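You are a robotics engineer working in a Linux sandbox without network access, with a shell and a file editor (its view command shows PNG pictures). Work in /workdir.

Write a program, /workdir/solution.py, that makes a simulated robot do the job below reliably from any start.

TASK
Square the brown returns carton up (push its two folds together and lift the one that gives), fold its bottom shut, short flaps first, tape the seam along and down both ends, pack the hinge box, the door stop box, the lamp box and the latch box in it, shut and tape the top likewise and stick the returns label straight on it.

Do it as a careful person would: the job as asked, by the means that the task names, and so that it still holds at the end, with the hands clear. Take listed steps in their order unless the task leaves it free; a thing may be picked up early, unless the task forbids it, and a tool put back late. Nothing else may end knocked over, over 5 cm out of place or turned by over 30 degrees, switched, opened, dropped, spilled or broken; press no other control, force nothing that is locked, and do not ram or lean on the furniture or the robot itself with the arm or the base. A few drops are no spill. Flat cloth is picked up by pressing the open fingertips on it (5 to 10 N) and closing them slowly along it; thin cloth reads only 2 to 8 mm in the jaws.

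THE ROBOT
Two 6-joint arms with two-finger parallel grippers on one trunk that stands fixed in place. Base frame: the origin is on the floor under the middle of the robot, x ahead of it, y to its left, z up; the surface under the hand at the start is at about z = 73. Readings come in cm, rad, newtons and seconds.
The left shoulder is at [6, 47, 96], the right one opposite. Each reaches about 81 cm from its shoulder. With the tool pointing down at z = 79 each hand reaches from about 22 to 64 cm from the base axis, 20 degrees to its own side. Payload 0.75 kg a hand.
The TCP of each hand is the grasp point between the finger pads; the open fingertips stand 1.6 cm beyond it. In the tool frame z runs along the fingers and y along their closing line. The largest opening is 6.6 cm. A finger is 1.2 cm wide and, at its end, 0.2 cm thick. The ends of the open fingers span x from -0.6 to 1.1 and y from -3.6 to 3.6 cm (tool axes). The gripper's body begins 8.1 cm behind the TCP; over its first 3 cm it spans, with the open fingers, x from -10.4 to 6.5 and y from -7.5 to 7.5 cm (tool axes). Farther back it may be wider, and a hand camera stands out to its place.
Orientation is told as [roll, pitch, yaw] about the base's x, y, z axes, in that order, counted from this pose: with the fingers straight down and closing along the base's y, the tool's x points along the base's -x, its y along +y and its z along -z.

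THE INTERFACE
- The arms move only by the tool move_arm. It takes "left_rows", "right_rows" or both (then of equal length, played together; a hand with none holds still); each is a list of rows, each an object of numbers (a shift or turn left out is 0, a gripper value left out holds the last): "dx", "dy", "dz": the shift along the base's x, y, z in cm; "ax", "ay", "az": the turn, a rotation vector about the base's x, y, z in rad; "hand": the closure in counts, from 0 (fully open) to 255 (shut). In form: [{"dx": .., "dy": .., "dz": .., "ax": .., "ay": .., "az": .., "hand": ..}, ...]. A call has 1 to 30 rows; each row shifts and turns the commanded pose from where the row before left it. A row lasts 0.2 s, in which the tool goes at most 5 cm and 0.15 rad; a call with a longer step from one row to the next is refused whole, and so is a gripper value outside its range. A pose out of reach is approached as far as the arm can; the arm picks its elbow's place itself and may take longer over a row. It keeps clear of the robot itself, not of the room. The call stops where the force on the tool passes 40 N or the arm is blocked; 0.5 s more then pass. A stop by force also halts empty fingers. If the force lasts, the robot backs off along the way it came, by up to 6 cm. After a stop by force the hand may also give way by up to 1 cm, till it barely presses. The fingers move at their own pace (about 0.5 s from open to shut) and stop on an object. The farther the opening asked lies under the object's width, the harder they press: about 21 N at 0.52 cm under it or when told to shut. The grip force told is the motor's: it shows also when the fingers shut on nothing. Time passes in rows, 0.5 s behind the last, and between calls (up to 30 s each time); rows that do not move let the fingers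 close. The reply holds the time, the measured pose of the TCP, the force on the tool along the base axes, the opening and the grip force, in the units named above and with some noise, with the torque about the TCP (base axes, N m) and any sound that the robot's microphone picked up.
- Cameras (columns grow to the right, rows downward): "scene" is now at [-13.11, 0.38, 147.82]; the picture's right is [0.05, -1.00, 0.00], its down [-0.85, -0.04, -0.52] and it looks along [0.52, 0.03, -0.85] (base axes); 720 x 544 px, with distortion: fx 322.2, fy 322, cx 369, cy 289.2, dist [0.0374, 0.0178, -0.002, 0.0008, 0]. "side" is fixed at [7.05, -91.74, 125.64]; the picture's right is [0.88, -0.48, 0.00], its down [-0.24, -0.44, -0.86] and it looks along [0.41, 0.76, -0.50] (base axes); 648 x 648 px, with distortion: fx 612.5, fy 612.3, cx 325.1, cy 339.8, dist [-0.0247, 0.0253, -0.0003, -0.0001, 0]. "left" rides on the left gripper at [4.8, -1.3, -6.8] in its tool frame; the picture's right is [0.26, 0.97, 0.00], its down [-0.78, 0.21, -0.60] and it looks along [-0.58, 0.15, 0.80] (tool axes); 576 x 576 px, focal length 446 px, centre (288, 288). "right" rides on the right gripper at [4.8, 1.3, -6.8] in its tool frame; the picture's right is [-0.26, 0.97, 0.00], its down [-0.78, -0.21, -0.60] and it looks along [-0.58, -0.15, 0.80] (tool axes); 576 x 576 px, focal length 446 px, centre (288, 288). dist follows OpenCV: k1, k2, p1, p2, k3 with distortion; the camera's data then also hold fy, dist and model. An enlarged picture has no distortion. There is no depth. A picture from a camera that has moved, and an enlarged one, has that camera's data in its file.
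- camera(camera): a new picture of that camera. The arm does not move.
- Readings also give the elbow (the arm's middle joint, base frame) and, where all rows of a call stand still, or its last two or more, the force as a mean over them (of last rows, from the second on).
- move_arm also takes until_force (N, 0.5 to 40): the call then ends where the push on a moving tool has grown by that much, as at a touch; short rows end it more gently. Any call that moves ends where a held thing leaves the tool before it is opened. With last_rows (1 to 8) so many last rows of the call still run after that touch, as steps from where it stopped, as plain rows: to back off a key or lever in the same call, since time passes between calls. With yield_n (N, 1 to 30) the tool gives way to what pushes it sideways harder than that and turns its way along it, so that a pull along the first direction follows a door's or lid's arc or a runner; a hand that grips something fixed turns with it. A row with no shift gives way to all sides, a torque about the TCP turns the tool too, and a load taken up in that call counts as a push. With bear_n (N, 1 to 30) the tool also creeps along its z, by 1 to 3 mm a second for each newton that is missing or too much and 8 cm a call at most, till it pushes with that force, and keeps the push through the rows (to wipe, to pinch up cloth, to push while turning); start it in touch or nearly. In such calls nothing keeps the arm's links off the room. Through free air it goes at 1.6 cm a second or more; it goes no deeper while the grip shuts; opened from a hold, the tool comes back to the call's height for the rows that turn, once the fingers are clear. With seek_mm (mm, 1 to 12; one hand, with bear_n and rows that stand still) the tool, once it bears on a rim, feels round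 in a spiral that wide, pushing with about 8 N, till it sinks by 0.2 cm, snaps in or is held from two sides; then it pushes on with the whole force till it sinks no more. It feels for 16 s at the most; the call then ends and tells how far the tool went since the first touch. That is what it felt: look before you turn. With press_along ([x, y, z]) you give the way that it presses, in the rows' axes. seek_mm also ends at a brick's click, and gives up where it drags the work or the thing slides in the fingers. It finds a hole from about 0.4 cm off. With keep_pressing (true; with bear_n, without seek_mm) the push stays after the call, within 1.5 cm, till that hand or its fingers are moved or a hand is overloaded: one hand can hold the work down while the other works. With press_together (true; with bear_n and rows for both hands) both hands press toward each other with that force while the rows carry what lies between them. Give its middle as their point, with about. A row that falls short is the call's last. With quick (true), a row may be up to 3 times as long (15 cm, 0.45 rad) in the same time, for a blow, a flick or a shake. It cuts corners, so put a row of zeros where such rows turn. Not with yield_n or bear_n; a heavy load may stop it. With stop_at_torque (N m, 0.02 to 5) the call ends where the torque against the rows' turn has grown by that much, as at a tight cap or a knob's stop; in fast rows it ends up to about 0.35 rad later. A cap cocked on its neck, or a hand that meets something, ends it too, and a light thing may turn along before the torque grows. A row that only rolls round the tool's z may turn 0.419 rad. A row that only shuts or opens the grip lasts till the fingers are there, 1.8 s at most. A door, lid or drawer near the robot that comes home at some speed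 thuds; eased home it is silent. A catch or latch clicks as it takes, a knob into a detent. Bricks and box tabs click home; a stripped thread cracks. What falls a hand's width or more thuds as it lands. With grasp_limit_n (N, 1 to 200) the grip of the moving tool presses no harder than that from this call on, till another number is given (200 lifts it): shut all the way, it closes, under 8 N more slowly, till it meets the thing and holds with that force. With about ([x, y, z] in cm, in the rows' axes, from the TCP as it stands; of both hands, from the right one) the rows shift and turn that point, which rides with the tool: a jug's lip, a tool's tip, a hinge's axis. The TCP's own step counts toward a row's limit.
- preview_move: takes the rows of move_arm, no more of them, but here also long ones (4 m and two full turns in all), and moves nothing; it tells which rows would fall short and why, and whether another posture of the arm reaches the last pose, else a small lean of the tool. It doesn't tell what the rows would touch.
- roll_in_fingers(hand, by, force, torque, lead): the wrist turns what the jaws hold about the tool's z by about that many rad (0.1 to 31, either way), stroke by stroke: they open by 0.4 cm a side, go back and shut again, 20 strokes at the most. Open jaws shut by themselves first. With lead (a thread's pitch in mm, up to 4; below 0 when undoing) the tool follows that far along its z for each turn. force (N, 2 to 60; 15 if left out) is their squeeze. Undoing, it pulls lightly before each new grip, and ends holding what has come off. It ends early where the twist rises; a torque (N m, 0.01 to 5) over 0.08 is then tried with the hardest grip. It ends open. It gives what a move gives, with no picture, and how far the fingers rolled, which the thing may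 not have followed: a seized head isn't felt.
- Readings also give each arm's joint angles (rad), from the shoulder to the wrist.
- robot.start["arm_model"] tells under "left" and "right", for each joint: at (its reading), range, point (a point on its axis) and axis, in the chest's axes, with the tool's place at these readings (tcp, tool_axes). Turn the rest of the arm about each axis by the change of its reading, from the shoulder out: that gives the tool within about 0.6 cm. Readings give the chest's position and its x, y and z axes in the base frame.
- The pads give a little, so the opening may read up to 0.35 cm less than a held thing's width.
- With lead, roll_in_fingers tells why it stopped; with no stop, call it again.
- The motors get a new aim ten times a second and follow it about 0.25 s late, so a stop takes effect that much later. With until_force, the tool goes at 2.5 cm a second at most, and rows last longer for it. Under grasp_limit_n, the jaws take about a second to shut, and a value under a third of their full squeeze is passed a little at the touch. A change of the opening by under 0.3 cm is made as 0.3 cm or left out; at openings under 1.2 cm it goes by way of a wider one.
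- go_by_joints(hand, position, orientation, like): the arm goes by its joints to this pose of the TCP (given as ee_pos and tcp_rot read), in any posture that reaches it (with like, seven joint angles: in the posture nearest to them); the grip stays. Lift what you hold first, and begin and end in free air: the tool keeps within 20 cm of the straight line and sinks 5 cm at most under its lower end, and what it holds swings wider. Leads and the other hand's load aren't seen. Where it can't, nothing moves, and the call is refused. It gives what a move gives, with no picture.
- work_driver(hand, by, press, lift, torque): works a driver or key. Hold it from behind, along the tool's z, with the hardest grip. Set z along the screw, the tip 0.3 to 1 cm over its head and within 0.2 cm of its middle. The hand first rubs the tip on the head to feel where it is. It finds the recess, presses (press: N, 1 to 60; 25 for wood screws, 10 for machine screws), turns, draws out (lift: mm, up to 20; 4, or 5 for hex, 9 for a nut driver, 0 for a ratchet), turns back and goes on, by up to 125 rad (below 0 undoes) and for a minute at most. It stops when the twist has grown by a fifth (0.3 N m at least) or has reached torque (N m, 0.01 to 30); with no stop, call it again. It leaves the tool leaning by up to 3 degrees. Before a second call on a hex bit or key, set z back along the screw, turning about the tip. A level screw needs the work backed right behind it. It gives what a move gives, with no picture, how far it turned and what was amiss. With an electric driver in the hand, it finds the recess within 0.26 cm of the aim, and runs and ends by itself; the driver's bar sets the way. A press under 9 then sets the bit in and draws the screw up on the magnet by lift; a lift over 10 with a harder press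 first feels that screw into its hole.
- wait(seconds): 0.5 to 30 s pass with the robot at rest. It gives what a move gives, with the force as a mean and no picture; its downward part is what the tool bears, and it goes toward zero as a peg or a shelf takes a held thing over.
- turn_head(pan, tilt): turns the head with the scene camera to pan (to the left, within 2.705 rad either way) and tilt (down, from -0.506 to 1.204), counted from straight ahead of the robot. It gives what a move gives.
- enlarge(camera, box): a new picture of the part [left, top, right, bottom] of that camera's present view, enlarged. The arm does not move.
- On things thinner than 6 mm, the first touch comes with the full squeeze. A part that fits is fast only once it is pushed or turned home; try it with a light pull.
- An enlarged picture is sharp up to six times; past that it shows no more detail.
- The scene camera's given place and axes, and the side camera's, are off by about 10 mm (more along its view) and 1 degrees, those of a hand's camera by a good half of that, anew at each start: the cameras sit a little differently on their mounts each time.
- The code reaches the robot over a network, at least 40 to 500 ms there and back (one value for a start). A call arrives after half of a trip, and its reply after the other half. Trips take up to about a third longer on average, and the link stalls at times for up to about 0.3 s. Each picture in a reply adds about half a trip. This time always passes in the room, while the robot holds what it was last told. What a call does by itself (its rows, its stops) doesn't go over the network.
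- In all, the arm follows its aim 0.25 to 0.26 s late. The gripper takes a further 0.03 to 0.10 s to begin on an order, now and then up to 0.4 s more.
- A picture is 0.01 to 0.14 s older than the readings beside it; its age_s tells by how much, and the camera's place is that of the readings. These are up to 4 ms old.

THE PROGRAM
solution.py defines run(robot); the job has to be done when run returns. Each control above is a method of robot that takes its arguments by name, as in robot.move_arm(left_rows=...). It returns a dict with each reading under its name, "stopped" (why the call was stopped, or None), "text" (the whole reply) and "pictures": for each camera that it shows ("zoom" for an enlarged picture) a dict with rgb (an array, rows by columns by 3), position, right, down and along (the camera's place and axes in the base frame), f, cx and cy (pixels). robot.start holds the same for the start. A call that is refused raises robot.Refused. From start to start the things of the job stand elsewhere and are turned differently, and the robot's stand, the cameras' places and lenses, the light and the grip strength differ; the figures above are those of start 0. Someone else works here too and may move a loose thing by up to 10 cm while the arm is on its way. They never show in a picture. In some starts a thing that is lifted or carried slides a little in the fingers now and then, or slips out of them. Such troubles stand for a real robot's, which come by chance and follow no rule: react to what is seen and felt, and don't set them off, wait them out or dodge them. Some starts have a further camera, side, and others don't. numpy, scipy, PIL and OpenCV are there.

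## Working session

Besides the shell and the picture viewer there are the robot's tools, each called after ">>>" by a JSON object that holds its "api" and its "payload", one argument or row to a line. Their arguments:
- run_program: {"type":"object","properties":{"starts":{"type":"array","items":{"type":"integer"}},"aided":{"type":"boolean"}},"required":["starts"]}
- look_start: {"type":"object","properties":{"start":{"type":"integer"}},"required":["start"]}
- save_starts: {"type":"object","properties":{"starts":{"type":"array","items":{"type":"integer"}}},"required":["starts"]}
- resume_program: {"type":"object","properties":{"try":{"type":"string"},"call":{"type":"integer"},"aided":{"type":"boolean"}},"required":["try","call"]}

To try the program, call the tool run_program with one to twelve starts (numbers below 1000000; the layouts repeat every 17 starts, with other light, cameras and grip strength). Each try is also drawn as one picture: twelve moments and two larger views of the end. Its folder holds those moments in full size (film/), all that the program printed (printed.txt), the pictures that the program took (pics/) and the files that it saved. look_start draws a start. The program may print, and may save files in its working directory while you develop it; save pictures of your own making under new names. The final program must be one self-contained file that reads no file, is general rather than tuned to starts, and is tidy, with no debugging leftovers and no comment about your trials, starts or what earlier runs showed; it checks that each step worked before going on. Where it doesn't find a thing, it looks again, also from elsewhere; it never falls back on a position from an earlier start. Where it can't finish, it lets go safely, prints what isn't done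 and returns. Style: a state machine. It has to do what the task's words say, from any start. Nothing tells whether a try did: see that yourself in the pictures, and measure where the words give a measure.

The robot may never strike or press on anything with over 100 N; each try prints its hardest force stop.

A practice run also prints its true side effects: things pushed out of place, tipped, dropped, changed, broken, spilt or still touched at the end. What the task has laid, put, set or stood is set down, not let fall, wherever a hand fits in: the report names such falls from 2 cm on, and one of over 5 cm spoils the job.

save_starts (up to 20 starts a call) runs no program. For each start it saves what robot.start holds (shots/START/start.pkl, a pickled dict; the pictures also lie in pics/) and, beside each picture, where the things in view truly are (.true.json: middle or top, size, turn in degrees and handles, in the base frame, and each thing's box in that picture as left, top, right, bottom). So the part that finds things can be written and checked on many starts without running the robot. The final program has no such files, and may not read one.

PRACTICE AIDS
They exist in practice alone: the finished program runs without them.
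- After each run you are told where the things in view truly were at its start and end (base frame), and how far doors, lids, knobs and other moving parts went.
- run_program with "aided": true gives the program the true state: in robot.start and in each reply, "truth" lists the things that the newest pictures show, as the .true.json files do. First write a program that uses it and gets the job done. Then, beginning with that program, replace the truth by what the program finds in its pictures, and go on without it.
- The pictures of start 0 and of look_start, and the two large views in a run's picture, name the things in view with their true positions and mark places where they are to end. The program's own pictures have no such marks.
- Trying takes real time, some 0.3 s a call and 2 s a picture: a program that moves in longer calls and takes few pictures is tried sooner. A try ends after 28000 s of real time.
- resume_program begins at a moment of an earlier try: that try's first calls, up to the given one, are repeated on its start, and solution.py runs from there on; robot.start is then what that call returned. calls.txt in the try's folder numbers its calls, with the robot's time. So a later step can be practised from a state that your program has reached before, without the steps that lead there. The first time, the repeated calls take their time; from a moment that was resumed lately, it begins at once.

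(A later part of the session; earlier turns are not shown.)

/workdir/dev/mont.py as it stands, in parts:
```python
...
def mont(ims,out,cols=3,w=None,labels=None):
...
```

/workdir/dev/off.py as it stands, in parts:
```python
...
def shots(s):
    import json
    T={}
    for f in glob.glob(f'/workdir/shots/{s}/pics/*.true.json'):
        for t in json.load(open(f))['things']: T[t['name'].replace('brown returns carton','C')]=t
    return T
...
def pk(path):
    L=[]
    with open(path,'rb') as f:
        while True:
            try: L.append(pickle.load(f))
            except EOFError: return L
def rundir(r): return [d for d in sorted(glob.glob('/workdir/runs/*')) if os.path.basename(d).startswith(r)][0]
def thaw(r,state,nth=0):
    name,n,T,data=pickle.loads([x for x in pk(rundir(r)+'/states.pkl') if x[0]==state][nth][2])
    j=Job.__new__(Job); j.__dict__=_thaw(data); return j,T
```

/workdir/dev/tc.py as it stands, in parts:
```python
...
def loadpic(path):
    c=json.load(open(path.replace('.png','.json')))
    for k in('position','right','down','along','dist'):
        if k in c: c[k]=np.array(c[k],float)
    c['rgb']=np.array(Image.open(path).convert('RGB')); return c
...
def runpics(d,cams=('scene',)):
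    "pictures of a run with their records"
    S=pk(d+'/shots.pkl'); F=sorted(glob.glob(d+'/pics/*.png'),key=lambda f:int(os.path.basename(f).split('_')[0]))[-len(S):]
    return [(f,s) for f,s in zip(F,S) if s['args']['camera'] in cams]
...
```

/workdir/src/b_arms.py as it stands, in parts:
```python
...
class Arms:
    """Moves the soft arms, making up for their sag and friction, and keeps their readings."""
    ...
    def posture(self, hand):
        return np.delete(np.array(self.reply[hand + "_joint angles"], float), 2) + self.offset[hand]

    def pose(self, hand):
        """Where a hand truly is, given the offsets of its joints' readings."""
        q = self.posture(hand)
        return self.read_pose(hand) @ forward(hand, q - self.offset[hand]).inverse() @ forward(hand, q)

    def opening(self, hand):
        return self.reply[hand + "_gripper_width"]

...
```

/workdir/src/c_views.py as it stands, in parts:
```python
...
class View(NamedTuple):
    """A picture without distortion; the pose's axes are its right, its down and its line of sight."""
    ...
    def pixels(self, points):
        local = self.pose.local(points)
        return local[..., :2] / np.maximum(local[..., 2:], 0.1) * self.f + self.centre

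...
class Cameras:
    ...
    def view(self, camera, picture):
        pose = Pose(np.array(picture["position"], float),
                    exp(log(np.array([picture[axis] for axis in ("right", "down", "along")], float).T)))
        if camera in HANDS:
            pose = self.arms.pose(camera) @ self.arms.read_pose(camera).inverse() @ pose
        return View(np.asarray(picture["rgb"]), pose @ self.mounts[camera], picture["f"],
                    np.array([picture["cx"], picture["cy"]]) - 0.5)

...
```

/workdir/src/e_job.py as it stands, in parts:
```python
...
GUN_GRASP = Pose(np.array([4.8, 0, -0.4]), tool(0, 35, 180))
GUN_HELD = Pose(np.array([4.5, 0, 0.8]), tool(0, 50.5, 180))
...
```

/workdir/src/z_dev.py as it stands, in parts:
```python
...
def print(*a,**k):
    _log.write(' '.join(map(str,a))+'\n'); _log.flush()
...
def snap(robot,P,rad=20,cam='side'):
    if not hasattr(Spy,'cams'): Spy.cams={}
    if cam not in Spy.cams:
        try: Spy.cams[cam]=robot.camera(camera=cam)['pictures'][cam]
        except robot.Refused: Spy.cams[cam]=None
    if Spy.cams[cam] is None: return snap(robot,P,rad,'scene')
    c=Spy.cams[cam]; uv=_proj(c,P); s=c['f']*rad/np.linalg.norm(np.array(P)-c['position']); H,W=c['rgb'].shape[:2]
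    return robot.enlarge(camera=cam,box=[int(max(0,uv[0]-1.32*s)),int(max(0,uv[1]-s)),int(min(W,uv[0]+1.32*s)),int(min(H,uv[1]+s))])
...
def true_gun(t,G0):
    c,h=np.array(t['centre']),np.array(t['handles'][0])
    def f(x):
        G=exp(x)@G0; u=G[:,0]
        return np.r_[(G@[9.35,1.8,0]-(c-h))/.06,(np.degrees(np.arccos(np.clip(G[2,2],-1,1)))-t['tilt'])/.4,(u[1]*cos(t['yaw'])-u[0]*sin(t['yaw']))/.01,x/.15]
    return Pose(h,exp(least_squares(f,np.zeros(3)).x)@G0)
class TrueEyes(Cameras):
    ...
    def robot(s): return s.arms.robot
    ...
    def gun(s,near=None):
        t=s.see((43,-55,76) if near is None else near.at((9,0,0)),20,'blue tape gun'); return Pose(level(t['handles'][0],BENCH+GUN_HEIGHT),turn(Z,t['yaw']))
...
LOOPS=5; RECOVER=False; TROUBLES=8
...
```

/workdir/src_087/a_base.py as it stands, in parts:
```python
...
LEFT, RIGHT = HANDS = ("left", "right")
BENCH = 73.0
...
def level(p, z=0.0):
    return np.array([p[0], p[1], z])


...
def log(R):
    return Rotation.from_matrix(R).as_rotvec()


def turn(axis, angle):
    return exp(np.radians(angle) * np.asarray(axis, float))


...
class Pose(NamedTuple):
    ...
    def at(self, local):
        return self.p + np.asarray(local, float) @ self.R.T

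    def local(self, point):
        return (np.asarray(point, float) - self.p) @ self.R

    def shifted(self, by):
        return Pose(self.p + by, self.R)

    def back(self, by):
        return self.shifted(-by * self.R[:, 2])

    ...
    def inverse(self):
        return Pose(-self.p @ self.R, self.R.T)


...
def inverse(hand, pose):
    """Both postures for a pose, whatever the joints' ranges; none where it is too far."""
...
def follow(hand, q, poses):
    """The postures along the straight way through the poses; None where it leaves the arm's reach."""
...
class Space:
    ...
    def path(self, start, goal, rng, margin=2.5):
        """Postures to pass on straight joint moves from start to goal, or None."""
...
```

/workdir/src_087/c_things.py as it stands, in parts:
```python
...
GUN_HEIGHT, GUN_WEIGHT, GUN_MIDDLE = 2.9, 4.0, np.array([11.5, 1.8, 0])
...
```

```bash
cd /workdir; cat src/z_dev.py dev/mx.py dev/off.py dev/tc.py dev/sub.py; cat sm.sh lg.sh last.sh
```

```text
# ================================================================ dev only
import pickle, builtins, traceback, warnings, os, time
warnings.filterwarnings('ignore')
np.set_printoptions(precision=1,suppress=True,linewidth=220)
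_log=open('log.txt','w')
def print(*a,**k):
    _log.write(' '.join(map(str,a))+'\n'); _log.flush()
class Spy:
    "counts calls, keeps the newest truth, stores pictures' truth"
    def __init__(s,robot):
        s.robot=robot; s.Refused=robot.Refused; s.start=robot.start; s.T={}; s.last={}; s.n=0; s.t=robot.start.get('t',0); s.note(robot.start); s.state=''; s.reply=robot.start
    def note(s,r):
        s.t=r.get('t',s.t)
        if 'left_ee_pos' in r: s.reply=r
        if r.get('truth') and r.get('pictures'):
            s.last={t['name'].replace('brown returns carton','C'):t for t in r['truth']}; s.T.update(s.last)
    def __getattr__(s,name):
        if name.startswith('__'): raise AttributeError(name)
        def f(**k):
            s.n+=1; r=getattr(s.robot,name)(**k); s.note(r)
            if name in('camera','enlarge'):
                with open('shots.pkl','ab') as o: pickle.dump(dict(n=s.n,state=s.state,call=name,args=k,truth=r.get('truth'),reply={a:b for a,b in s.reply.items() if a.startswith(('left_','right_'))}),o)
                return r
            ex=[l for l in r['text'].split('\n') if l and not l.startswith(('t:','left_','right_','chest','head ','head:','left joints','right joints','stops so far','hardest press'))]
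            if ex: print(f'   ! {s.n} {s.t}',str(ex)[:200])
            if FILM and s.state in FILM and name=='move_arm':
                j=s.job; j.arms.reply=r; snap(s,j.carton.lid.p,FILM[s.state],CAM); c,up=true_carton(s.last,j.carton); a=j.arms; print(' ~',s.n,cs_(c).split('|')[0].replace('roll ','r'),'L',c.lid.local(a.pose(LEFT).at((0,-a.opening(LEFT)/2,1.6))),'R',c.lid.local(a.pose(RIGHT).at((0,0,1.6))),'bias',a.bias[LEFT]@c.lid.R)
            if TRACE and s.state in TRACE and name!='wait':
                a=s.job.arms; a.reply=r
                for h in HANDS:
                    if (BOTH or h+'_rows' in k) and name=='move_arm': st(a,h)
            return r
        return f
BOTH=False; RENAME={}; FILM={}; CAM='side'; TRACE=(); STOP=None; RESUME=None; HOOK={}
def st(a,h,tag=''):
    print(f'  {tag} n={a.robot.n} t={a.robot.t} {h[0]} p{a.pose(h).p} err{a.error(h)} P{a.goal[h].force} F{a.force(h)} w{a.opening(h)}')
def _proj(c,P):
    P=np.asarray(P,float)-c['position']; return np.array([c['f']*(P@c['right'])/(P@c['along'])+c['cx'],c['f']*(P@c['down'])/(P@c['along'])+c['cy']])
def snap(robot,P,rad=20,cam='side'):
    if not hasattr(Spy,'cams'): Spy.cams={}
    if cam not in Spy.cams:
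        try: Spy.cams[cam]=robot.camera(camera=cam)['pictures'][cam]
        except robot.Refused: Spy.cams[cam]=None
    if Spy.cams[cam] is None: return snap(robot,P,rad,'scene')
    c=Spy.cams[cam]; uv=_proj(c,P); s=c['f']*rad/np.linalg.norm(np.array(P)-c['position']); H,W=c['rgb'].shape[:2]
    return robot.enlarge(camera=cam,box=[int(max(0,uv[0]-1.32*s)),int(max(0,uv[1]-s)),int(min(W,uv[0]+1.32*s)),int(min(H,uv[1]+s))])
def cs_(c): return f'({c.x:.1f},{c.y:.1f}) yaw {c.yaw:.0f} roll {c.roll:.0f} th {c.corner:.1f} N{c.near:.0f} F{c.far:.0f} L{c.left:.0f} R{c.right:.0f} | '+' '.join(f'{x:.0f}' for x in c[9:])
def true_carton(T,guess):
    "the model fitted to the true parts; gives the carton and its height above resting"
    best=None; W=('front','back','left','right')
    for flip,spun in itertools.product((0,1),(0,1)):
        w=list(W)
        if flip: w[:2]=w[1::-1]
        if spun: w=[w[1],w[0],w[3],w[2]]
        ends=('top','bottom') if flip else('bottom','top')
        names=['C' if x=='front' else f'C {x} wall' for x in w]+[f'C {x} {e} flap' for e in ends for x in w]
        v=np.array(guess,float)
        for k,f in(('C left wall',0),('C right wall',0),('C back wall',1)):
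            if k in T: v[4]=180-T[k]['now'] if f!=flip else T[k]['now']
        for i,k in enumerate(names[4:]):
            if k in T: v[5+i]=T[k]['now']
        idx=[i for i,k in enumerate(names) if k in T]
        if len(idx)<3: return guess,0
        P=np.array([T[names[i]]['centre'] for i in idx])
        def f(x): return np.r_[(carton_panels(np.r_[x[:4],v[4:]])[0][idx]+x[4]*Z-P).ravel(),1e-3*(x[2:4]-v[2:4])]
        r=least_squares(f,np.r_[v[:4],0]); cost=r.cost+1e-3*(abs(wrap(r.x[2]-guess.yaw))+abs(wrap(r.x[3]-guess.roll)))
        if best is None or cost<best[0]: best=cost,Carton(*r.x[:2],wrap(r.x[2]),wrap(r.x[3]),*v[4:]),r.x[4]
    return best[1:]
def true_gun(t,G0):
    c,h=np.array(t['centre']),np.array(t['handles'][0])
    def f(x):
        G=exp(x)@G0; u=G[:,0]
        return np.r_[(G@[9.35,1.8,0]-(c-h))/.06,(np.degrees(np.arccos(np.clip(G[2,2],-1,1)))-t['tilt'])/.4,(u[1]*cos(t['yaw'])-u[0]*sin(t['yaw']))/.01,x/.15]
    return Pose(h,exp(least_squares(f,np.zeros(3)).x)@G0)
class TrueEyes(Cameras):
    @property
    def robot(s): return s.arms.robot
    def see(s,P,rad,name):
        snap(s.robot,P,rad,'scene')
        if name not in s.robot.last: s.robot.camera(camera='scene')
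        if name not in s.robot.T: raise Trouble(name+' is not in view')
        return s.robot.T[name]
    def carton(s,guess,**doubts):
        snap(s.robot,guess.pose.p,24,'scene'); c,up=true_carton(s.robot.last,guess); print(f'    carton n={s.robot.n}',cs_(c),f'up {up:.1f}'); return c
    def calibrate(s):
        t0=time.process_time(); Cameras.calibrate(s); print('    calibrated',round(time.process_time()-t0),'s',*[np.degrees(s.arms.offset[h]) for h in HANDS],s.mounts['scene'].p,np.degrees(log(s.mounts['scene'].R)))
    def carton_anyhow(s,guess): return s.carton(guess)
    def taped_end(s,c): s.robot.camera(camera='right'); return True
    def taped_seam(s,c): return True
    def held_label(s,p): snap(s.robot,p.at((0,0,5)),12,'scene')
    def find_flat_carton(s): return s.carton(Carton(42,-22,-90,**FLAT))
    def gun(s,near=None):
        t=s.see((43,-55,76) if near is None else near.at((9,0,0)),20,'blue tape gun'); return Pose(level(t['handles'][0],BENCH+GUN_HEIGHT),turn(Z,t['yaw']))
    def held_gun(s,guess): return true_gun(s.see(guess.at((12,0,0)),17,'blue tape gun'),guess.R)
    def tray(s):
        t=s.see((37,17,74),20,'spares tray'); return Pose(level(t['centre'],BENCH),turn(Z,t['yaw']))
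    def label(s,near=None):
        t=s.see((54,12,80) if near is None else near.p,16,'returns label'); return Pose(np.array(t['centre']),turn(Z,t['yaw']+90))
    def box(s,name,near=None):
        t=s.see((37,17,76) if near is None else near.pose.p,16 if near is None else 10,name); return block(t['centre'],BOXES[name],t['yaw'])
if 'Eyes' not in globals(): Eyes=TrueEyes
def run(robot):
    robot=Spy(robot)
    if RESUME:
        name,robot.n,robot.T,data=pickle.loads(RESUME); job=Job.__new__(Job); job.__dict__=_thaw(data); name=RENAME.get(name,name); job.arms.robot=robot; robot.reply=job.arms.reply; [job.__dict__.setdefault(k,v) for k,v in Job(robot).__dict__.items()]
    else: name='survey'; job=Job(robot)
    robot.job=job; state=getattr(job,name); counts={}
    try:
        while state:
            name=robot.state=state.__name__; counts[name]=counts.get(name,0)+1
            job.arms.robot=None; job.arms.reply={k:v for k,v in job.arms.reply.items() if k not in('pictures','truth','arm_model')}
            with open('states.pkl','ab') as o: pickle.dump((name,robot.n,pickle.dumps((name,robot.n,robot.T,_freeze(job.__dict__)))),o)
            job.arms.robot=robot
            print(f'== {name} n={robot.n} t={robot.t}')
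            if STOP and STOP(name,job) or counts[name]>LOOPS or job.troubles>TROUBLES: break
            if name in HOOK: HOOK[name](job)
            state=job.step(state) if RECOVER else state()
    except Exception:
        print('FAILED',''.join(traceback.format_exc().splitlines(True)[-7:])); snap(robot,(40,-15,85),34)
        for h in HANDS: st(job.arms,h)
LOOPS=5; RECOVER=False; TROUBLES=8
import io
class _P(pickle.Pickler):
    def persistent_id(s,o):
        return o.__name__ if isinstance(o,type) and globals().get(o.__name__) is o and o.__module__==Pose.__module__ else None
class _U(pickle.Unpickler):
    def persistent_load(s,n): return globals()[n]
def _freeze(o):
    b=io.BytesIO(); _P(b).dump(o); return b.getvalue()
def _thaw(b): return _U(io.BytesIO(b)).load()
# mx.py [RUN STATE [NTH]] : solution.py = src/* + dev/cfg.py; with RUN, prepared for resuming at that state. EYES=1 uses the real eyes
import sys,glob,pickle,os
fs=[f for f in sorted(glob.glob('/workdir/src/*.py')) if os.environ.get('EYES') or '/d_' not in f]
s=''.join(open(f).read() for f in fs)+open('/workdir/dev/cfg.py').read()
if len(sys.argv)>2:
    d=[d for d in sorted(glob.glob('/workdir/runs/*')) if os.path.basename(d).startswith(sys.argv[1])][0]; L=[]
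    with open(d+'/states.pkl','rb') as f:
        while True:
            try: L.append(pickle.load(f))
            except EOFError: break
    name,n,b=[x for x in L if x[0]==sys.argv[2]][int(sys.argv[3]) if len(sys.argv)>3 else 0]
    s+=f'\nRESUME={b!r}\n'; print('resume',os.path.basename(d),'call',n)
open('/workdir/solution.py','w').write(s); compile(s,'s','exec')
# offline: load the program's modules with a stub robot
import glob,pickle,os,sys,tempfile
os.chdir(tempfile.mkdtemp())
exec(''.join(open(f).read() for f in sorted(glob.glob('/workdir/src/*.py')) if os.environ.get('EYES') or '/d_' not in f))
print=builtins.print
def shots(s):
    import json
    T={}
    for f in glob.glob(f'/workdir/shots/{s}/pics/*.true.json'):
        for t in json.load(open(f))['things']: T[t['name'].replace('brown returns carton','C')]=t
    return T
class Stub:
    class Refused(Exception): pass
    def __init__(s,n=0): s.start=pickle.load(open(f'/workdir/shots/{n}/start.pkl','rb'))
def pk(path):
    L=[]
    with open(path,'rb') as f:
        while True:
            try: L.append(pickle.load(f))
            except EOFError: return L
def rundir(r): return [d for d in sorted(glob.glob('/workdir/runs/*')) if os.path.basename(d).startswith(r)][0]
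def thaw(r,state,nth=0):
    name,n,T,data=pickle.loads([x for x in pk(rundir(r)+'/states.pkl') if x[0]==state][nth][2])
    j=Job.__new__(Job); j.__dict__=_thaw(data); return j,T
# true camera from the truth boxes of cuboid things
exec(open('/workdir/dev/off.py').read())
import json
from PIL import Image
def loadpic(path):
    c=json.load(open(path.replace('.png','.json')))
    for k in('position','right','down','along','dist'):
        if k in c: c[k]=np.array(c[k],float)
    c['rgb']=np.array(Image.open(path).convert('RGB')); return c
def cpose(c): return Pose(c['position'],Rotation.from_matrix(np.stack([c['right'],c['down'],c['along']],1)).as_matrix())
def cproj(c,x,P):
    L=(cpose(c)@Pose(x[:3],exp(x[3:]))).local(P); u,v=L[...,0]/L[...,2],L[...,1]/L[...,2]
    if 'dist' in c:
        k1,k2,p1,p2,k3=c['dist'];r2=u*u+v*v;g=1+k1*r2+k2*r2*r2
        u,v=u*g+2*p1*u*v+p2*(r2+2*u*u),v*g+p1*(r2+2*v*v)+2*p2*u*v
    return np.stack([c['f']*u+c['cx'],c.get('fy',c['f'])*v+c['cy']],-1)
C8=np.array(list(itertools.product((-1,1),repeat=3)))
def runpics(d,cams=('scene',)):
    "pictures of a run with their records"
    S=pk(d+'/shots.pkl'); F=sorted(glob.glob(d+'/pics/*.png'),key=lambda f:int(os.path.basename(f).split('_')[0]))[-len(S):]
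    return [(f,s) for f,s in zip(F,S) if s['args']['camera'] in cams]
if __name__=='__main__':
    np.set_printoptions(precision=2)
    for d in sorted(glob.glob('/workdir/runs/071*'))[:2]:
        rows=[]
        for f,s in runpics(d)[:12]:
            c=loadpic(f)
            for t in s['truth'] or []:
                if t['name'] in list(BOXES)+['returns label','spares tray','label feeder'] and 'box' in t and min(t['box'])>1 and t['box'][2]<718 and t['box'][3]<544:
                    rows.append((c,block(t['centre'],t['size'],t['yaw']),np.array(t['box']),t['name']))
        def res(x):
            out=[]
            for c,b,box,_ in rows:
                uv=cproj(c,x,b.pose.at(C8*b.half)); out.append(np.r_[uv.min(0),uv.max(0)]-box)
            return np.array(out)
        r=least_squares(lambda x:np.r_[res(x).ravel(),x[:3]/1,x[3:]/.02],np.zeros(6),loss='soft_l1')
        print(d,len(rows),r.x[:3],np.degrees(r.x[3:]))
        for row_,e in list(zip(rows,res(r.x)))[:14]: print('  ',row_[3],round(row_[0]['f']),e.round(1))
def sub(f,a,b,n=1):
    f='/workdir/src/'+f+'.py' if '/' not in f else f
    s=open(f).read(); assert a in s,(f,a); open(f,'w').write(s.replace(a,b) if n==0 else s.replace(a,b,n))
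def cut(f,a,b,new):
    "replace from the start of a up to the start of b"
    f='/workdir/src/'+f+'.py' if '/' not in f else f
    s=open(f).read(); i=s.index(a); j=s.index(b,i+1) if b else len(s); open(f,'w').write(s[:i]+new+s[j:])
#!/bin/bash
# sm.sh [RUN] : troubles and last state of all tries of a run
R=${1:-$(ls runs | tail -1 | cut -c1-3)}; date +%d.%H:%M
for d in runs/${R}_*; do echo "## $d $(grep -a '^==' $d/log.txt | tail -1)"; grep -a -n -v '^ \|^==' $d/log.txt | cut -c1-${W:-130} | head -${N:-9}; done
#!/bin/bash
# lg.sh [RUN] : logs of all tries of the newest run (env G= grep pattern, N= last lines, W= width)
R=${1:-$(ls runs | tail -1 | cut -c1-3)}; date +%d.%H:%M
for d in runs/${R}_*; do echo "## $d"; grep -a "${G:-.}" $d/log.txt | tail -n ${N:-200} | cut -c1-${W:-170}; done
#!/bin/bash
# last.sh [cols] [width]: print log of the newest run and montage its pictures
D=${D:-$(ls -d runs/* | tail -1)}; echo $D; date
[ -z "$Q" ] && cut -c1-${W:-200} $(find $D -name log.txt)
python3 -c "import cv2,numpy;cv2.imwrite(\"v/a.png\",numpy.zeros((8,8,3),numpy.uint8))"
F=$(ls $D/pics/*.png | grep "${G:-zoom}"); [ -n "$F" ] && python3 mont.py v/a.png ${1:-4} ${2:-480} $F
```

```bash
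cd /workdir; cat > dev/g1.py <<'E'
exec(open('/workdir/dev/tc.py').read())
np.set_printoptions(precision=2,suppress=True,linewidth=200)
for r in ('096_start10','096_start11','096_start12','096_start13','096_start4','096_start5','096_start9'):
    d=rundir(r); j,T=thaw(r,'fetch_gun'); off=j.arms.offset[RIGHT]
    S=pk(d+'/shots.pkl'); print(r,'off',np.degrees(off))
    F=[s for s in S if s['state']=='fetch_gun'][:2]; H=[s for s in S if s['state']=='tape_right_end'][:3]
    class R: pass
    for s in F[1:]+H[1:2]:
        R.start=s['reply']; a=Arms(R); a.offset=j.arms.offset
        t=[t for t in s['truth'] if t['name']=='blue tape gun'][0]
        if s['state']=='fetch_gun':
            G=Pose(level(t['handles'][0],BENCH+GUN_HEIGHT),turn(Z,t['yaw'])); g=G@GUN_GRASP
            print('  q',a.posture(RIGHT),'hand in gun',G.local(a.pose(RIGHT).p),'goal',G.local(g.back(9).p), 'handle',np.array(t['handles'][0]))
            print('   way',*follow(RIGHT,a.posture(RIGHT),[g,g.shifted(24*Z)])[[0,3,5,8,-1]])
        else:
            G=true_gun(t,(a.pose(RIGHT)@GUN_HELD.inverse()).R); print('  held q',a.posture(RIGHT),G.local(a.pose(RIGHT).p),np.degrees(log(GUN_HELD.R.T@G.R.T@a.pose(RIGHT).R)))
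E
python3 dev/g1.py
```

```text
/workdir/runs/071_start13 0 [0. 0. 0.] [0. 0. 0.]
/workdir/runs/071_start14 0 [0. 0. 0.] [0. 0. 0.]
096_start10 off [-0.27 -0.24  0.08  2.96 -2.58 -1.05]Traceback (most recent call last):
  File "/workdir/dev/g1.py", line 10, in <module>
    t=[t for t in s['truth'] if t['name']=='blue tape gun'][0]
      ~~~~~~~~~~~~~~~~~~~~~~~~~~~~~~~~~~~~~~~~~~~~~~~~~~~~~^^^
IndexError: list index out of range
```

```bash
cd /workdir; sed -i "s/if __name__=='__main__':/if 0:/" dev/tc.py; python3 - <<'E'
s=open('dev/g1.py').read()
s=s.replace("t=[t for t in s['truth'] if t['name']=='blue tape gun'][0]","t=([t for t in s['truth'] if t['name']=='blue tape gun'] or [T['blue tape gun']])[0]")
open('dev/g1.py','w').write(s)
E
python3 dev/g1.py
```

```text
096_start10 off [-0.27 -0.24  0.08  2.96 -2.58 -1.05]
  q [-0.38 -0.56  2.27  0.07  1.27 -0.39] hand in gun [-7.77  7.36 25.14] goal [-0.36  0.    6.97] handle [ 36.7 -58.6  75.9]
   way [-0.38 -0.56  2.27  0.07  1.27 -0.39] [-0.41 -0.49  2.28  0.12  1.21 -0.22] [-0.44 -0.43  2.3   0.16  1.16 -0.11] [-0.47 -0.35  2.31  0.23  1.09  0.04] [-0.51 -0.2   2.14  0.59  0.86  2.  ]
  held q [-0.31 -0.08  1.84  0.77  1.15 -0.88] [ 3.36 -0.27 -1.5 ] [ -1.27 -12.36  -0.85]
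096_start11 off [ 0.91 -0.14  0.37  0.95 -3.07 -0.39]
  q [-0.38 -0.56  2.26  0.06  1.27 -0.4 ] hand in gun [-2.77 15.06 25.18] goal [-0.36 -0.    6.97] handle [ 32.6 -68.3  75.9]
   way [-0.38 -0.56  2.26  0.06  1.27 -0.4 ] [-0.46 -0.49  2.28  0.13  1.21 -0.28] [-0.5  -0.44  2.29  0.17  1.17 -0.19] [-0.57 -0.36  2.31  0.24  1.11 -0.08] [-0.84 -0.13  2.06  0.64  0.97  1.8 ]
  held q [-0.34 -0.11  1.88  0.77  1.16 -0.89] [ 3.39 -0.34 -2.  ] [0.16 0.98 0.08]
096_start12 off [ 1.32  0.25 -0.22 -2.15 -1.86  1.23]
  q [-0.38 -0.56  2.26  0.06  1.27 -0.39] hand in gun [-6.16 13.62 25.13] goal [-0.36  0.    6.97] handle [ 34.1 -67.2  75.9]
   way [-0.38 -0.56  2.26  0.06  1.27 -0.39] [-0.45 -0.49  2.28  0.13  1.21 -0.26] [-0.5  -0.44  2.29  0.17  1.17 -0.18] [-0.56 -0.36  2.31  0.24  1.1  -0.06] [-0.77 -0.14  2.07  0.6   0.86  1.99]
  held q [-0.32 -0.06  1.82  0.77  1.17 -0.9 ] [ 3.7   0.19 -1.27] [0.05 1.82 0.24]
096_start13 off [-0.67 -0.02 -0.06  0.73  1.3   0.62]
  q [-0.38 -0.56  2.26  0.07  1.28 -0.39] hand in gun [-8.45  4.32 25.09] goal [-0.36  0.    6.97] handle [ 36.  -56.9  75.9]
   way [-0.38 -0.56  2.26  0.07  1.28 -0.39] [-0.41 -0.49  2.29  0.12  1.21 -0.22] [-0.44 -0.45  2.3   0.17  1.16 -0.12] [-0.47 -0.38  2.33  0.23  1.09  0.04] [-0.44 -0.27  2.2   0.49  0.75  2.26]
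  held q [-0.31 -0.01  1.76  0.76  1.17 -0.89] [5.22 0.06 0.06] [  1.2  -14.74   1.03]
096_start4 off [-1.57 -0.43  0.36  4.91 -1.   -0.97]
  q [-0.38 -0.56  2.26  0.07  1.28 -0.4 ] hand in gun [-8.35  8.21 25.2 ] goal [-0.36  0.    6.97] handle [ 35.4 -62.2  75.9]
   way [-0.38 -0.56  2.26  0.07  1.28 -0.4 ] [-0.35 -0.52  2.3   0.01  1.18 -0.58] [-0.33 -0.49  2.33 -0.02  1.1  -0.7 ] [-0.31 -0.45  2.37 -0.07  0.98 -0.88] [-0.59 -0.22  2.16  0.49  0.74 -4.02]
  held q [-0.31  0.06  1.68  0.77  1.24 -0.95] [ 4.39 -0.31 -1.4 ] [ 1.63 -0.79  0.06]
096_start5 off [ 0.57  0.01 -0.1   0.86 -0.4  -0.21]
  q [-0.38 -0.56  2.26  0.07  1.28 -0.4 ] hand in gun [-11.55   5.44  25.14] goal [-0.36 -0.    6.97] handle [ 38.7 -59.3  75.9]
   way [-0.38 -0.56  2.26  0.07  1.28 -0.4 ] [-0.43 -0.49  2.28  0.13  1.21 -0.24] [-0.45 -0.44  2.29  0.17  1.16 -0.14] [-0.49 -0.37  2.31  0.24  1.08  0.01] [-0.45 -0.17  2.11  0.41  0.69  2.43]
  held q [-0.35 -0.01  1.76  0.77  1.19 -0.91] [ 4.51 -0.46 -1.42] [ 0.73 -0.44  0.32]
096_start9 off [-1.65 -0.38  0.29  2.06  1.46 -0.48]
  q [-0.38 -0.56  2.26  0.06  1.28 -0.4 ] hand in gun [-6.08  1.8  25.16] goal [-0.36  0.    6.97] handle [ 33.3 -54.4  75.9]
   way [-0.38 -0.56  2.26  0.06  1.28 -0.4 ] [-0.41 -0.5   2.29  0.12  1.22 -0.22] [-0.42 -0.46  2.31  0.16  1.17 -0.1 ] [-0.45 -0.4   2.34  0.23  1.09  0.06] [-0.4  -0.38  2.3   0.5   0.78  2.23]
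  held q [-0.24 -0.    1.76  0.76  1.14 -0.84] [ 5.28  0.13 -0.1 ] [ 1.74 -0.91  1.13]
```

```bash
cd /workdir; sed -i "s/F=\[s for s in S if s\['state'\]=='fetch_gun'\]\[:2\]/F=[s for s in S if s['state']=='fetch_gun'][1:3]/" dev/g1.py; python3 dev/g1.py | grep -v held; grep -a -n -A3 "== fetch_gun" runs/096_start13/log.txt | head; ls runs/096_start13
```

```text
096_start10 off [-0.27 -0.24  0.08  2.96 -2.58 -1.05]
  q [-0.66  0.12  2.49  1.29  0.52  1.01] hand in gun [-0.44  0.13  6.9 ] goal [-0.36  0.    6.97] handle [ 36.7 -58.6  75.9]
   way [-0.66  0.12  2.49  1.29  0.52  1.01] [-0.57  0.32  2.43  1.63  0.46  0.72] [-0.51  0.45  2.37  1.83  0.45  0.56] [-0.51  0.23  2.38  1.39  0.44  1.04] [-0.51 -0.2   2.14  0.59  0.86  2.  ]
096_start11 off [ 0.91 -0.14  0.37  0.95 -3.07 -0.39]
  q [-1.    0.19  2.37  1.1   0.64  1.02] hand in gun [-0.4   0.08  6.91] goal [-0.36 -0.    6.97] handle [ 32.6 -68.3  75.9]
   way [-1.    0.19  2.37  1.1   0.64  1.02] [-0.9   0.36  2.33  1.34  0.55  0.82] [-0.84  0.48  2.29  1.51  0.52  0.69] [-0.84  0.28  2.29  1.2   0.56  1.06] [-0.84 -0.13  2.06  0.64  0.97  1.8 ]
096_start12 off [ 1.32  0.25 -0.22 -2.15 -1.86  1.23]
  q [-0.91  0.16  2.42  1.23  0.53  1.07] hand in gun [-0.41  0.16  6.91] goal [-0.36  0.    6.97] handle [ 34.1 -67.2  75.9]
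   way [-0.91  0.16  2.42  1.23  0.53  1.07] [-0.82  0.35  2.36  1.54  0.46  0.81] [-0.77  0.48  2.3   1.73  0.45  0.66] [-0.77  0.27  2.31  1.32  0.46  1.11] [-0.77 -0.14  2.07  0.6   0.86  1.99]
096_start13 off [-0.67 -0.02 -0.06  0.73  1.3   0.62]
  q [-0.57  0.06  2.6   1.54  0.4   0.97] hand in gun [-0.47  0.16  6.88] goal [-0.36  0.    6.97] handle [ 36.  -56.9  75.9]
   way [-0.57  0.06  2.6   1.54  0.4   0.97] [-0.49  0.29  2.52  2.    0.39  0.56] [-0.44  0.43  2.45  2.22  0.41  0.38] [-0.44  0.19  2.46  1.66  0.33  0.97] [-0.44 -0.27  2.2   0.49  0.75  2.26]
096_start4 off [-1.57 -0.43  0.36  4.91 -1.   -0.97]
  q [-0.71  0.09  2.54  1.5   0.38  1.03] hand in gun [-0.44  0.09  6.89] goal [-0.36  0.    6.97] handle [ 35.4 -62.2  75.9]
   way [-0.71  0.09  2.54  1.5   0.38  1.03] [-0.63  0.31  2.46  1.94  0.37  0.63] [-0.59  0.44  2.39  2.15  0.39  0.45] [-0.59  0.22  2.4   1.6   0.32  1.04] [-0.59 -0.22  2.16  0.49  0.74  2.26]
096_start5 off [ 0.57  0.01 -0.1   0.86 -0.4  -0.21]
  q [-0.54  0.11  2.51  1.6   0.31  1.07] hand in gun [-0.45  0.08  6.91] goal [-0.36 -0.    6.97] handle [ 38.7 -59.3  75.9]
   way [-0.54  0.11  2.51  1.6   0.31  1.07] [-0.48  0.33  2.41  2.06  0.31  0.64] [-0.45  0.46  2.34  2.26  0.34  0.47] [-0.45  0.25  2.34  1.63  0.26  1.12] [-0.45 -0.17  2.11  0.41  0.69  2.43]
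096_start9 off [-1.65 -0.38  0.29  2.06  1.46 -0.48]
  q [-0.57 -0.02  2.71  1.57  0.42  0.88] hand in gun [-0.47  0.08  6.89] goal [-0.36  0.    6.97] handle [ 33.3 -54.4  75.9]
   way [-0.57 -0.02  2.71  1.57  0.42  0.88] [-0.46  0.24  2.63  2.09  0.43  0.42] [-0.4   0.4   2.56  2.3   0.47  0.24] [-0.4   0.13  2.57  1.77  0.35  0.82] [-0.4  -0.38  2.3   0.5   0.78  2.23]
57:== fetch_gun n=274 t=377.1
58-== tape_right_end n=285 t=394.6
59-    carton n=288 (36.9,-22.7) yaw -63 roll -0 th 92.1 N90 F90 L90 R90 | 5 2 -1 0 up 0.1
60-tape_right_end: the tape has not caught on the wall
--
68:== fetch_gun n=330 t=470.3
69-== tape_right_end n=341 t=486.8
70-    carton n=344 (37.4,-21.0) yaw -58 roll 0 th 89.8 N90 F90 L90 R90 | 1 2 -1 0 up 0.1
71-tape_right_end: the tape has not caught on the wall
--
calls.txt
film
film.png
log.txt
pics
printed.txt
shots.pkl
solution.py
states.pkl
```

```bash
cd /workdir; cat dev/ov.py; grep -a -n "" runs/096_start11/calls.txt | sed -n '1,3p'; grep -a -n "== fetch_gun\|== tape_right" runs/096_start11/log.txt | head -3
```

```text
# ov.py RUN n1 n2 ... : overlay the true carton and the read fingertips on the pictures taken at those call numbers
import sys; A=sys.argv[1:]; __name__='x'
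exec(open('/workdir/dev/tc.py').read())
sys.path.insert(0,'/workdir'); from mont import mont
d=rundir(A[0]); out=[]
class R_: pass
def armsof(s):
    r=R_(); r.start=s['reply']; return Arms(r)
def line(im,c,x,P,col,closed=True):
    cv2.polylines(im,[np.round(cproj(c,x,P)*16).astype(np.int32)],closed,col,1,cv2.LINE_AA,4)
for f,s in runpics(d,('scene','side')):
    if str(s['n']) not in A[1:]: continue
    c=loadpic(f); im=c['rgb'].copy(); T={t['name'].replace('brown returns carton','C'):t for t in s['truth']}
    ca,_=true_carton(T,Carton(38,-22,-55)); x=np.zeros(6)
    for b in ca.blocks(): line(im,c,x,b.pose.at(np.c_[CORNERS*b.half[:2],np.zeros(4)]),(0,255,255))
    a=armsof(s)
    for h in HANDS:
        p=a.pose(h); w=a.opening(h)/2
        for sg in(1,-1): line(im,c,x,p.at([(2.7,sg*w,-5.3),(.6,sg*w,1.6),(-.6,sg*w,1.6),(-2.7,sg*w,-5.3)]),(255,255,0),False)
        line(im,c,x,p.at([(3,7.5,-8.1),(3,-7.5,-8.1),(-3.6,-7.5,-8.1),(-3.6,7.5,-8.1)]),(255,0,255))
        print(s['n'],h,a.posture(h).round(2).tolist(),a.force(h))
    out.append(im)
mont(out,'/workdir/v/a.png',3 if len(out)>4 else 2,640)
1:1 1.6 s go_by_joints
2:2 3.2 s go_by_joints
3:3 5.1 s go_by_joints
62:== fetch_gun n=307 t=381.3
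63:== tape_right_end n=321 t=399.0
80:== fetch_gun n=376 t=474.8
```

```bash
cd /workdir; cat > dev/g2.py <<'E'
exec(open('/workdir/dev/tc.py').read())
sys.path.insert(0,'/workdir'); from mont import mont
def calibrated(r,f,s,j=None):
    j=j or thaw(r,'drag_flat')[0]
    class R: start=s['reply']
    a=Arms(R); a.offset=j.arms.offset; j.eyes.arms=a
    return j.eyes.view(s['args']['camera'],loadpic(f)),a
def draw(im,v,P,col,closed=True):
    cv2.polylines(im,[np.round(v.pixels(P)*16).astype(np.int32)],closed,col,1,cv2.LINE_AA,4)
def draw_hand(im,v,a,h):
    p=a.pose(h); w=a.opening(h)/2
    for sg in(1,-1): draw(im,v,p.at([(2.7,sg*w,-5.3),(.6,sg*w,1.6),(-.6,sg*w,1.6),(-2.7,sg*w,-5.3)]),(255,255,0),False)
    draw(im,v,p.at([(3,7.5,-8.1),(3,-7.5,-8.1),(-3.6,-7.5,-8.1),(-3.6,7.5,-8.1)]),(255,0,255))
E
cat > /tmp/x.py <<'E'
exec(open('/workdir/dev/g2.py').read())
out=[]
for r in ('096_start11','096_start9'):
    P=[(f,s) for f,s in runpics(rundir(r)) if s['call']=='enlarge']
    for f,s in [[p for p in P if p[1]['state']=='fetch_gun'][1]]+[p for p in P if p[1]['state']=='tape_right_end'][1:2]:
        v,a=calibrated(r,f,s); im=v.rgb.copy(); draw_hand(im,v,a,RIGHT); out.append(im)
mont(out,'/workdir/v/a.png',2,720)
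E
python3 /tmp/x.py
```

```text
(no output)
```

View /workdir/v/a.png

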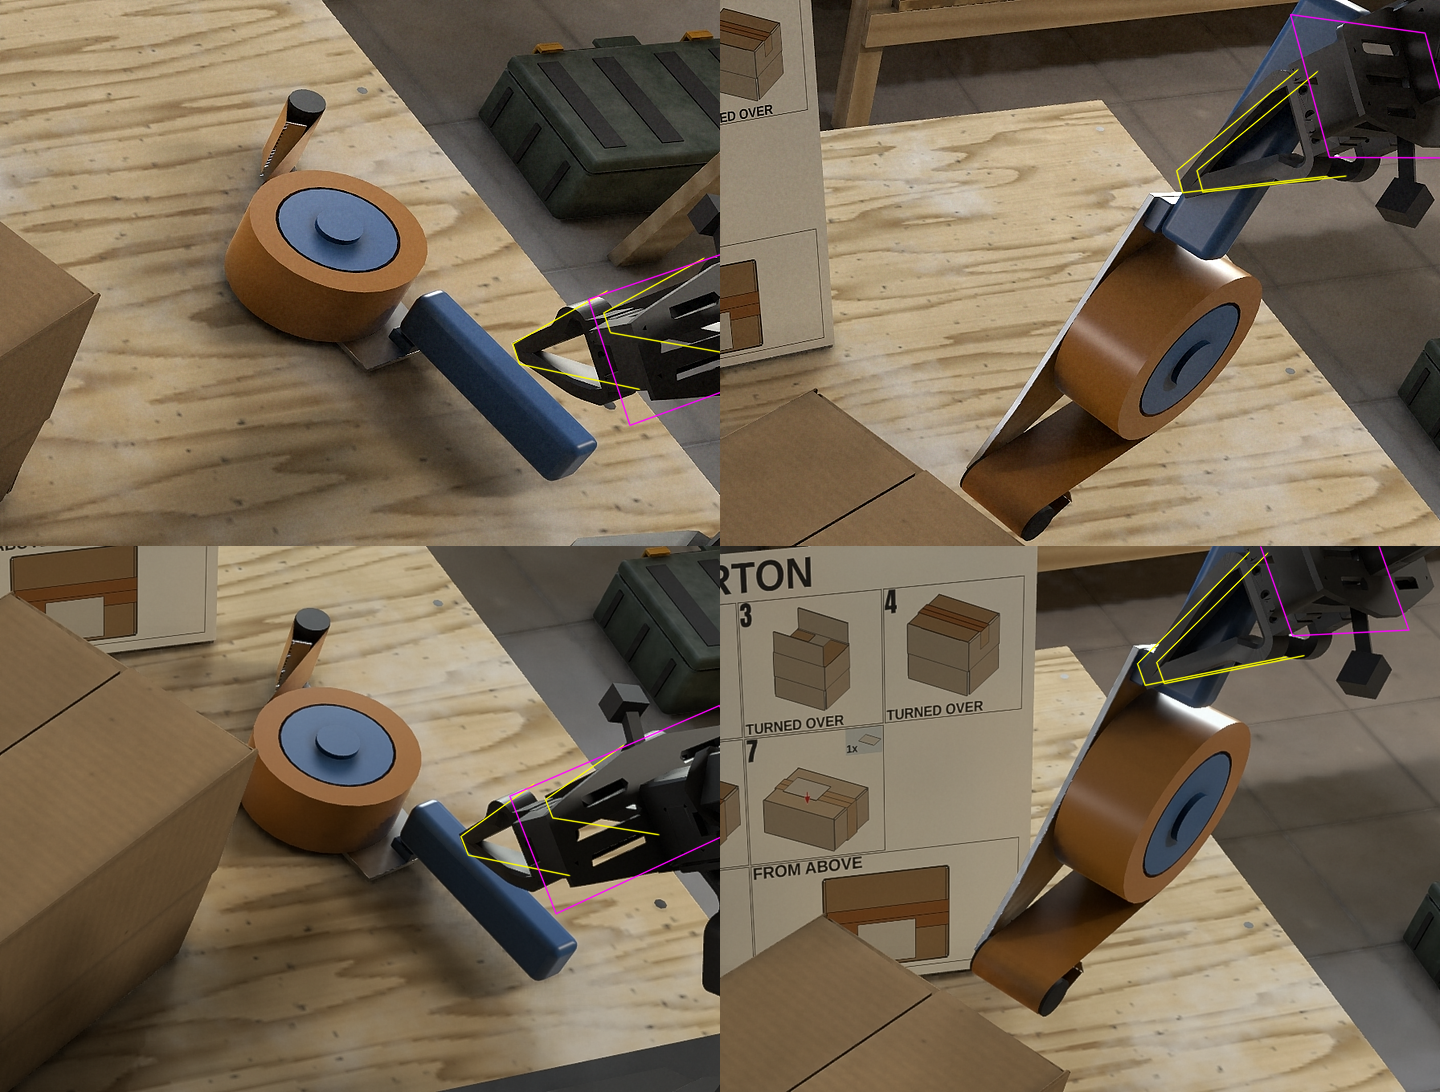

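```bash
cd /workdir; cat > /tmp/x.py <<'E'
exec(open('/workdir/dev/g2.py').read())
out=[]
for r in ('096_start11','096_start12','096_start5','096_start9','096_start10','096_start13'):
    P=[(f,s) for f,s in runpics(rundir(r)) if s['call']=='enlarge']
    for f,s in [p for p in P if p[1]['state']=='tape_right_end'][1:2]:
        v,a=calibrated(r,f,s); c=v.pixels(a.pose(RIGHT).at((0,0,-1))).astype(int); x0,y0=max(c[0]-110,0),max(c[1]-110,0)
        im=cv2.resize((255*(v.rgb[y0:y0+220,x0:x0+220]/255)**.5).astype(np.uint8),None,fx=2,fy=2,interpolation=cv2.INTER_CUBIC)
        v=View(im,v.pose,v.f*2,(v.centre-(x0,y0))*2+.5); draw_hand(im,v,a,RIGHT); out.append(im)
        print(r,np.degrees(a.offset[RIGHT]),a.posture(RIGHT).round(2).tolist())
mont(out,'/workdir/v/a.png',3,440)
E
python3 /tmp/x.py
```

```text
096_start11 [ 0.9 -0.1  0.4  0.9 -3.1 -0.4] [-0.34, -0.11, 1.88, 0.77, 1.16, -0.89]
096_start12 [ 1.3  0.2 -0.2 -2.1 -1.9  1.2] [-0.32, -0.06, 1.82, 0.77, 1.17, -0.9]
096_start5 [ 0.6  0.  -0.1  0.9 -0.4 -0.2] [-0.35, -0.01, 1.76, 0.77, 1.19, -0.91]
096_start9 [-1.6 -0.4  0.3  2.1  1.5 -0.5] [-0.24, -0.0, 1.76, 0.76, 1.14, -0.84]
096_start10 [-0.3 -0.2  0.1  3.  -2.6 -1.1] [-0.31, -0.08, 1.84, 0.77, 1.15, -0.88]
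096_start13 [-0.7 -0.  -0.1  0.7  1.3  0.6] [-0.31, -0.01, 1.76, 0.76, 1.17, -0.89]
```

View /workdir/v/a.png

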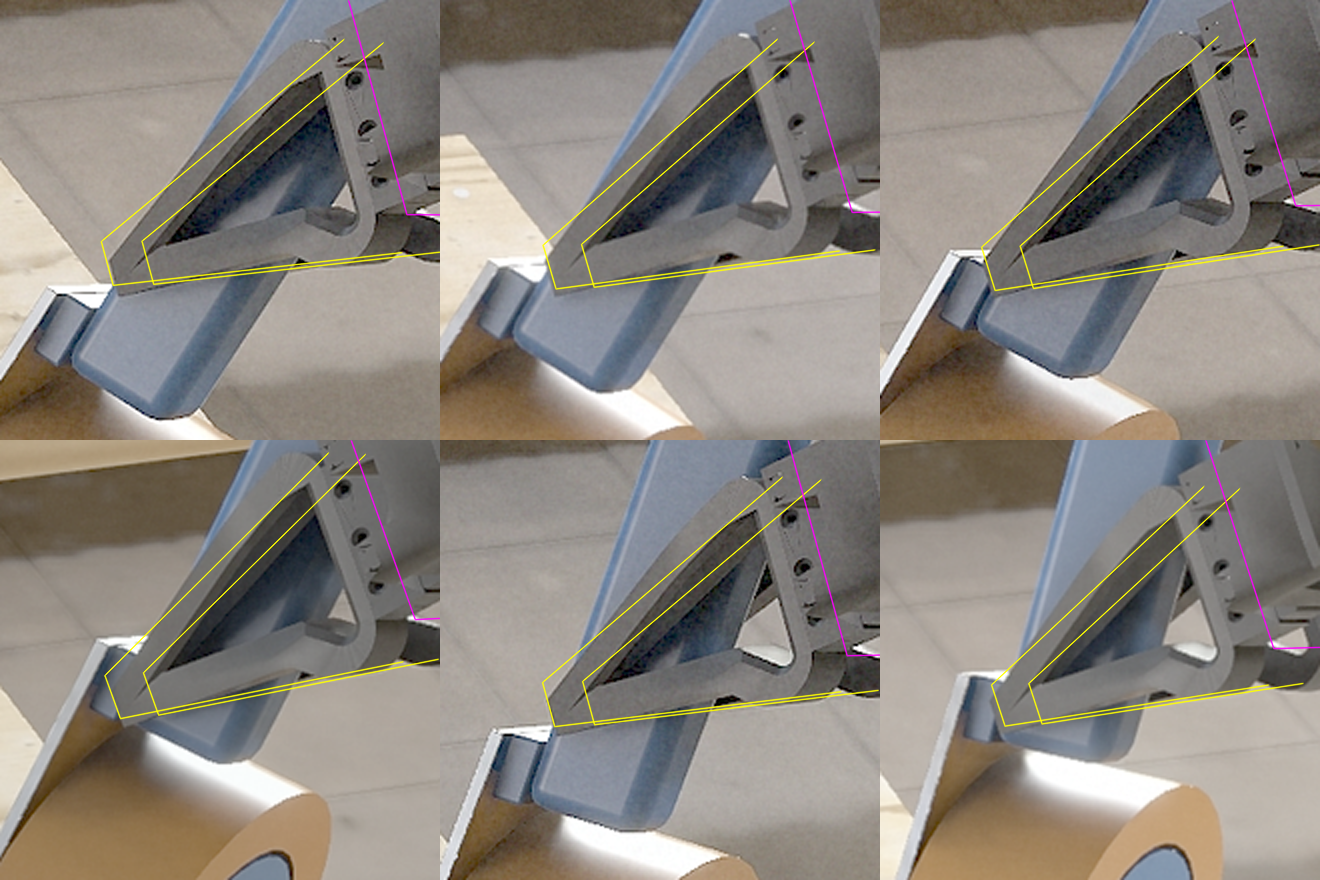

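```bash
cd /workdir; cat > dev/cfg.py <<'E'
STOP=lambda n,j:n=='tape_right_end'; LOOPS=14; RECOVER=True; TRACE=('fetch_gun',)
_grip=Arms.grip
def grip(s,h,o,*a):
    if o==0:
        j=s.robot.job; print('q',np.round(s.posture(h),2).tolist(),j.gun.local(s.pose(h).p)); snap(s.robot,j.gun.at((4,0,0)),10,'scene'); s.robot.camera(camera='right')
    r=_grip(s,h,o,*a)
    if o==0: snap(s.robot,j.gun.at((4,0,0)),10,'scene'); s.robot.camera(camera='right'); print(s.robot.T['blue tape gun'])
    return r
Arms.grip=grip
E
python3 dev/mx.py 096_start11 fetch_gun
```

```text
resume 096_start11 call 307
```

>>> {"api": "resume_program", "payload": {
  "try": "096_start11",
  "call": 307,
  "aided": true
}}

```text
start 11: the program ran to its end; ended at 400 s after 19 calls; force stops 0; side effects: returns carton back bottom is still touched; returns carton front bottom is still touched; returns gun is still touched; picture: runs/097_start11/film.png
truly, at the start (base frame, cm): brown returns carton middle [41.1, -25.9, 73.2], turned -65.0 degrees; hinge box middle [36.5, 5.3, 74.9], turned 85.0 degrees; brown returns carton inside top [37.1, -27.7, 81.8], turned -65.0 degrees; door stop box middle [37.4, 15.5, 75.4], turned 85.0 degrees; lamp box middle [28.7, 6.0, 76.3], turned 85.0 degrees; latch box middle [29.4, 16.2, 75.1], turned 85.0 degrees; returns label middle [49.1, 4.7, 80.5], turned -69.0 degrees; spares tray middle [33.0, 10.9, 73.6], turned 85.0 degrees; label feeder middle [51.6, 5.6, 76.7], turned -69.0 degrees; brown returns carton left bottom flap middle [31.5, -26.4, 73.9], turned to 0.0 degrees (shut 90.0, open 0.0); brown returns carton left wall middle [39.7, -22.7, 73.9], turned to 2.0 degrees (shut 90.0, open 0.0); brown returns carton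 front bottom flap middle [32.6, -29.8, 73.2], turned to 0.0 degrees (shut 90.0, open 0.0); brown returns carton left top flap middle [47.8, -18.9, 73.9], turned to 0.0 degrees (shut 90.0, open 0.0); brown returns carton front top flap middle [49.7, -21.9, 73.2], turned to 0.0 degrees (shut 90.0, open 0.0); brown returns carton back bottom flap middle [39.7, -45.2, 74.2], turned to 0.0 degrees (shut 90.0, open 0.0); brown returns carton back wall middle [48.2, -41.3, 74.2], turned to 178.0 degrees (shut 90.0, open 0.0)
truly, at the end (base frame, cm): brown returns carton middle [27.1, -26.7, 86.6], turned -65.0 degrees; hinge box middle [36.5, 5.3, 74.9], turned 85.0 degrees; brown returns carton inside top [34.9, -23.0, 91.1], turned -65.0 degrees; door stop box middle [37.4, 15.5, 75.4], turned 85.0 degrees; lamp box middle [28.7, 6.0, 76.3], turned 85.0 degrees; latch box middle [29.4, 16.2, 75.1], turned 85.0 degrees; returns label middle [49.1, 4.7, 80.5], turned -69.0 degrees; brown returns carton left bottom flap middle [31.6, -15.5, 91.3], turned to 90.0 degrees (shut 90.0, open 0.0); brown returns carton left wall middle [29.6, -11.7, 86.6], turned to 92.1 degrees (shut 90.0, open 0.0); blue tape gun middle [41.4, -65.5, 98.7], turned 10.0 degrees; brown returns carton back bottom flap middle [38.6, -20.6, 91.7], turned to 90.3 degrees (shut 90.0, open 0.0); brown returns carton front bottom flap middle [31.0, -24.9, 91.7], turned to 90.3 degrees (shut 90.0, open 0.0); brown returns carton back wall middle [42.5, -18.8, 86.6], turned to 87.9 degrees (shut 90.0, open 0.0); brown returns carton left top flap middle [29.6, -11.6, 77.6], turned to -1.2 degrees (shut 90.0, open 0.0); brown returns carton right bottom flap middle [38.0, -29.9, 91.3], turned to 90.2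 degrees (shut 90.0, open 0.0); brown returns carton back top flap middle [42.5, -18.8, 77.3], turned to -0.1 degrees (shut 90.0, open 0.0)
truly, parts that move: brown returns carton left bottom flap turns from 90 (shut) to 0 (open) degrees: 0 at the start, -0.2 to 104.3 on the way, 90 at the end; brown returns carton left wall turns from 90 (shut) to 0 (open) degrees: 2 at the start, 2 to 135 on the way, 92.1 at the end; brown returns carton front bottom flap turns from 90 (shut) to 0 (open) degrees: 0 at the start, -1.1 to 90.3 on the way, 90.3 at the end; brown returns carton left top flap turns from 90 (shut) to 0 (open) degrees: 0 at the start, -1.4 to 0 on the way, -1.2 at the end; brown returns carton front top flap turns from 90 (shut) to 0 (open) degrees: 0 at the start, 0 to 5 on the way, 4.2 at the end; brown returns carton back bottom flap turns from 90 (shut) to 0 (open) degrees: 0 at the start, -11 to 90.3 on the way, 90.3 at the end; brown returns carton back wall turns from 90 (shut) to 0 (open) degrees: 178 at the start, 45 to 178 on the way, 87.9 at the end; brown returns carton right bottom flap turns from 90 (shut) to 0 (open) degrees: -0 at the start, -0 to 159.3 on the way, 90.2 at the end
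```

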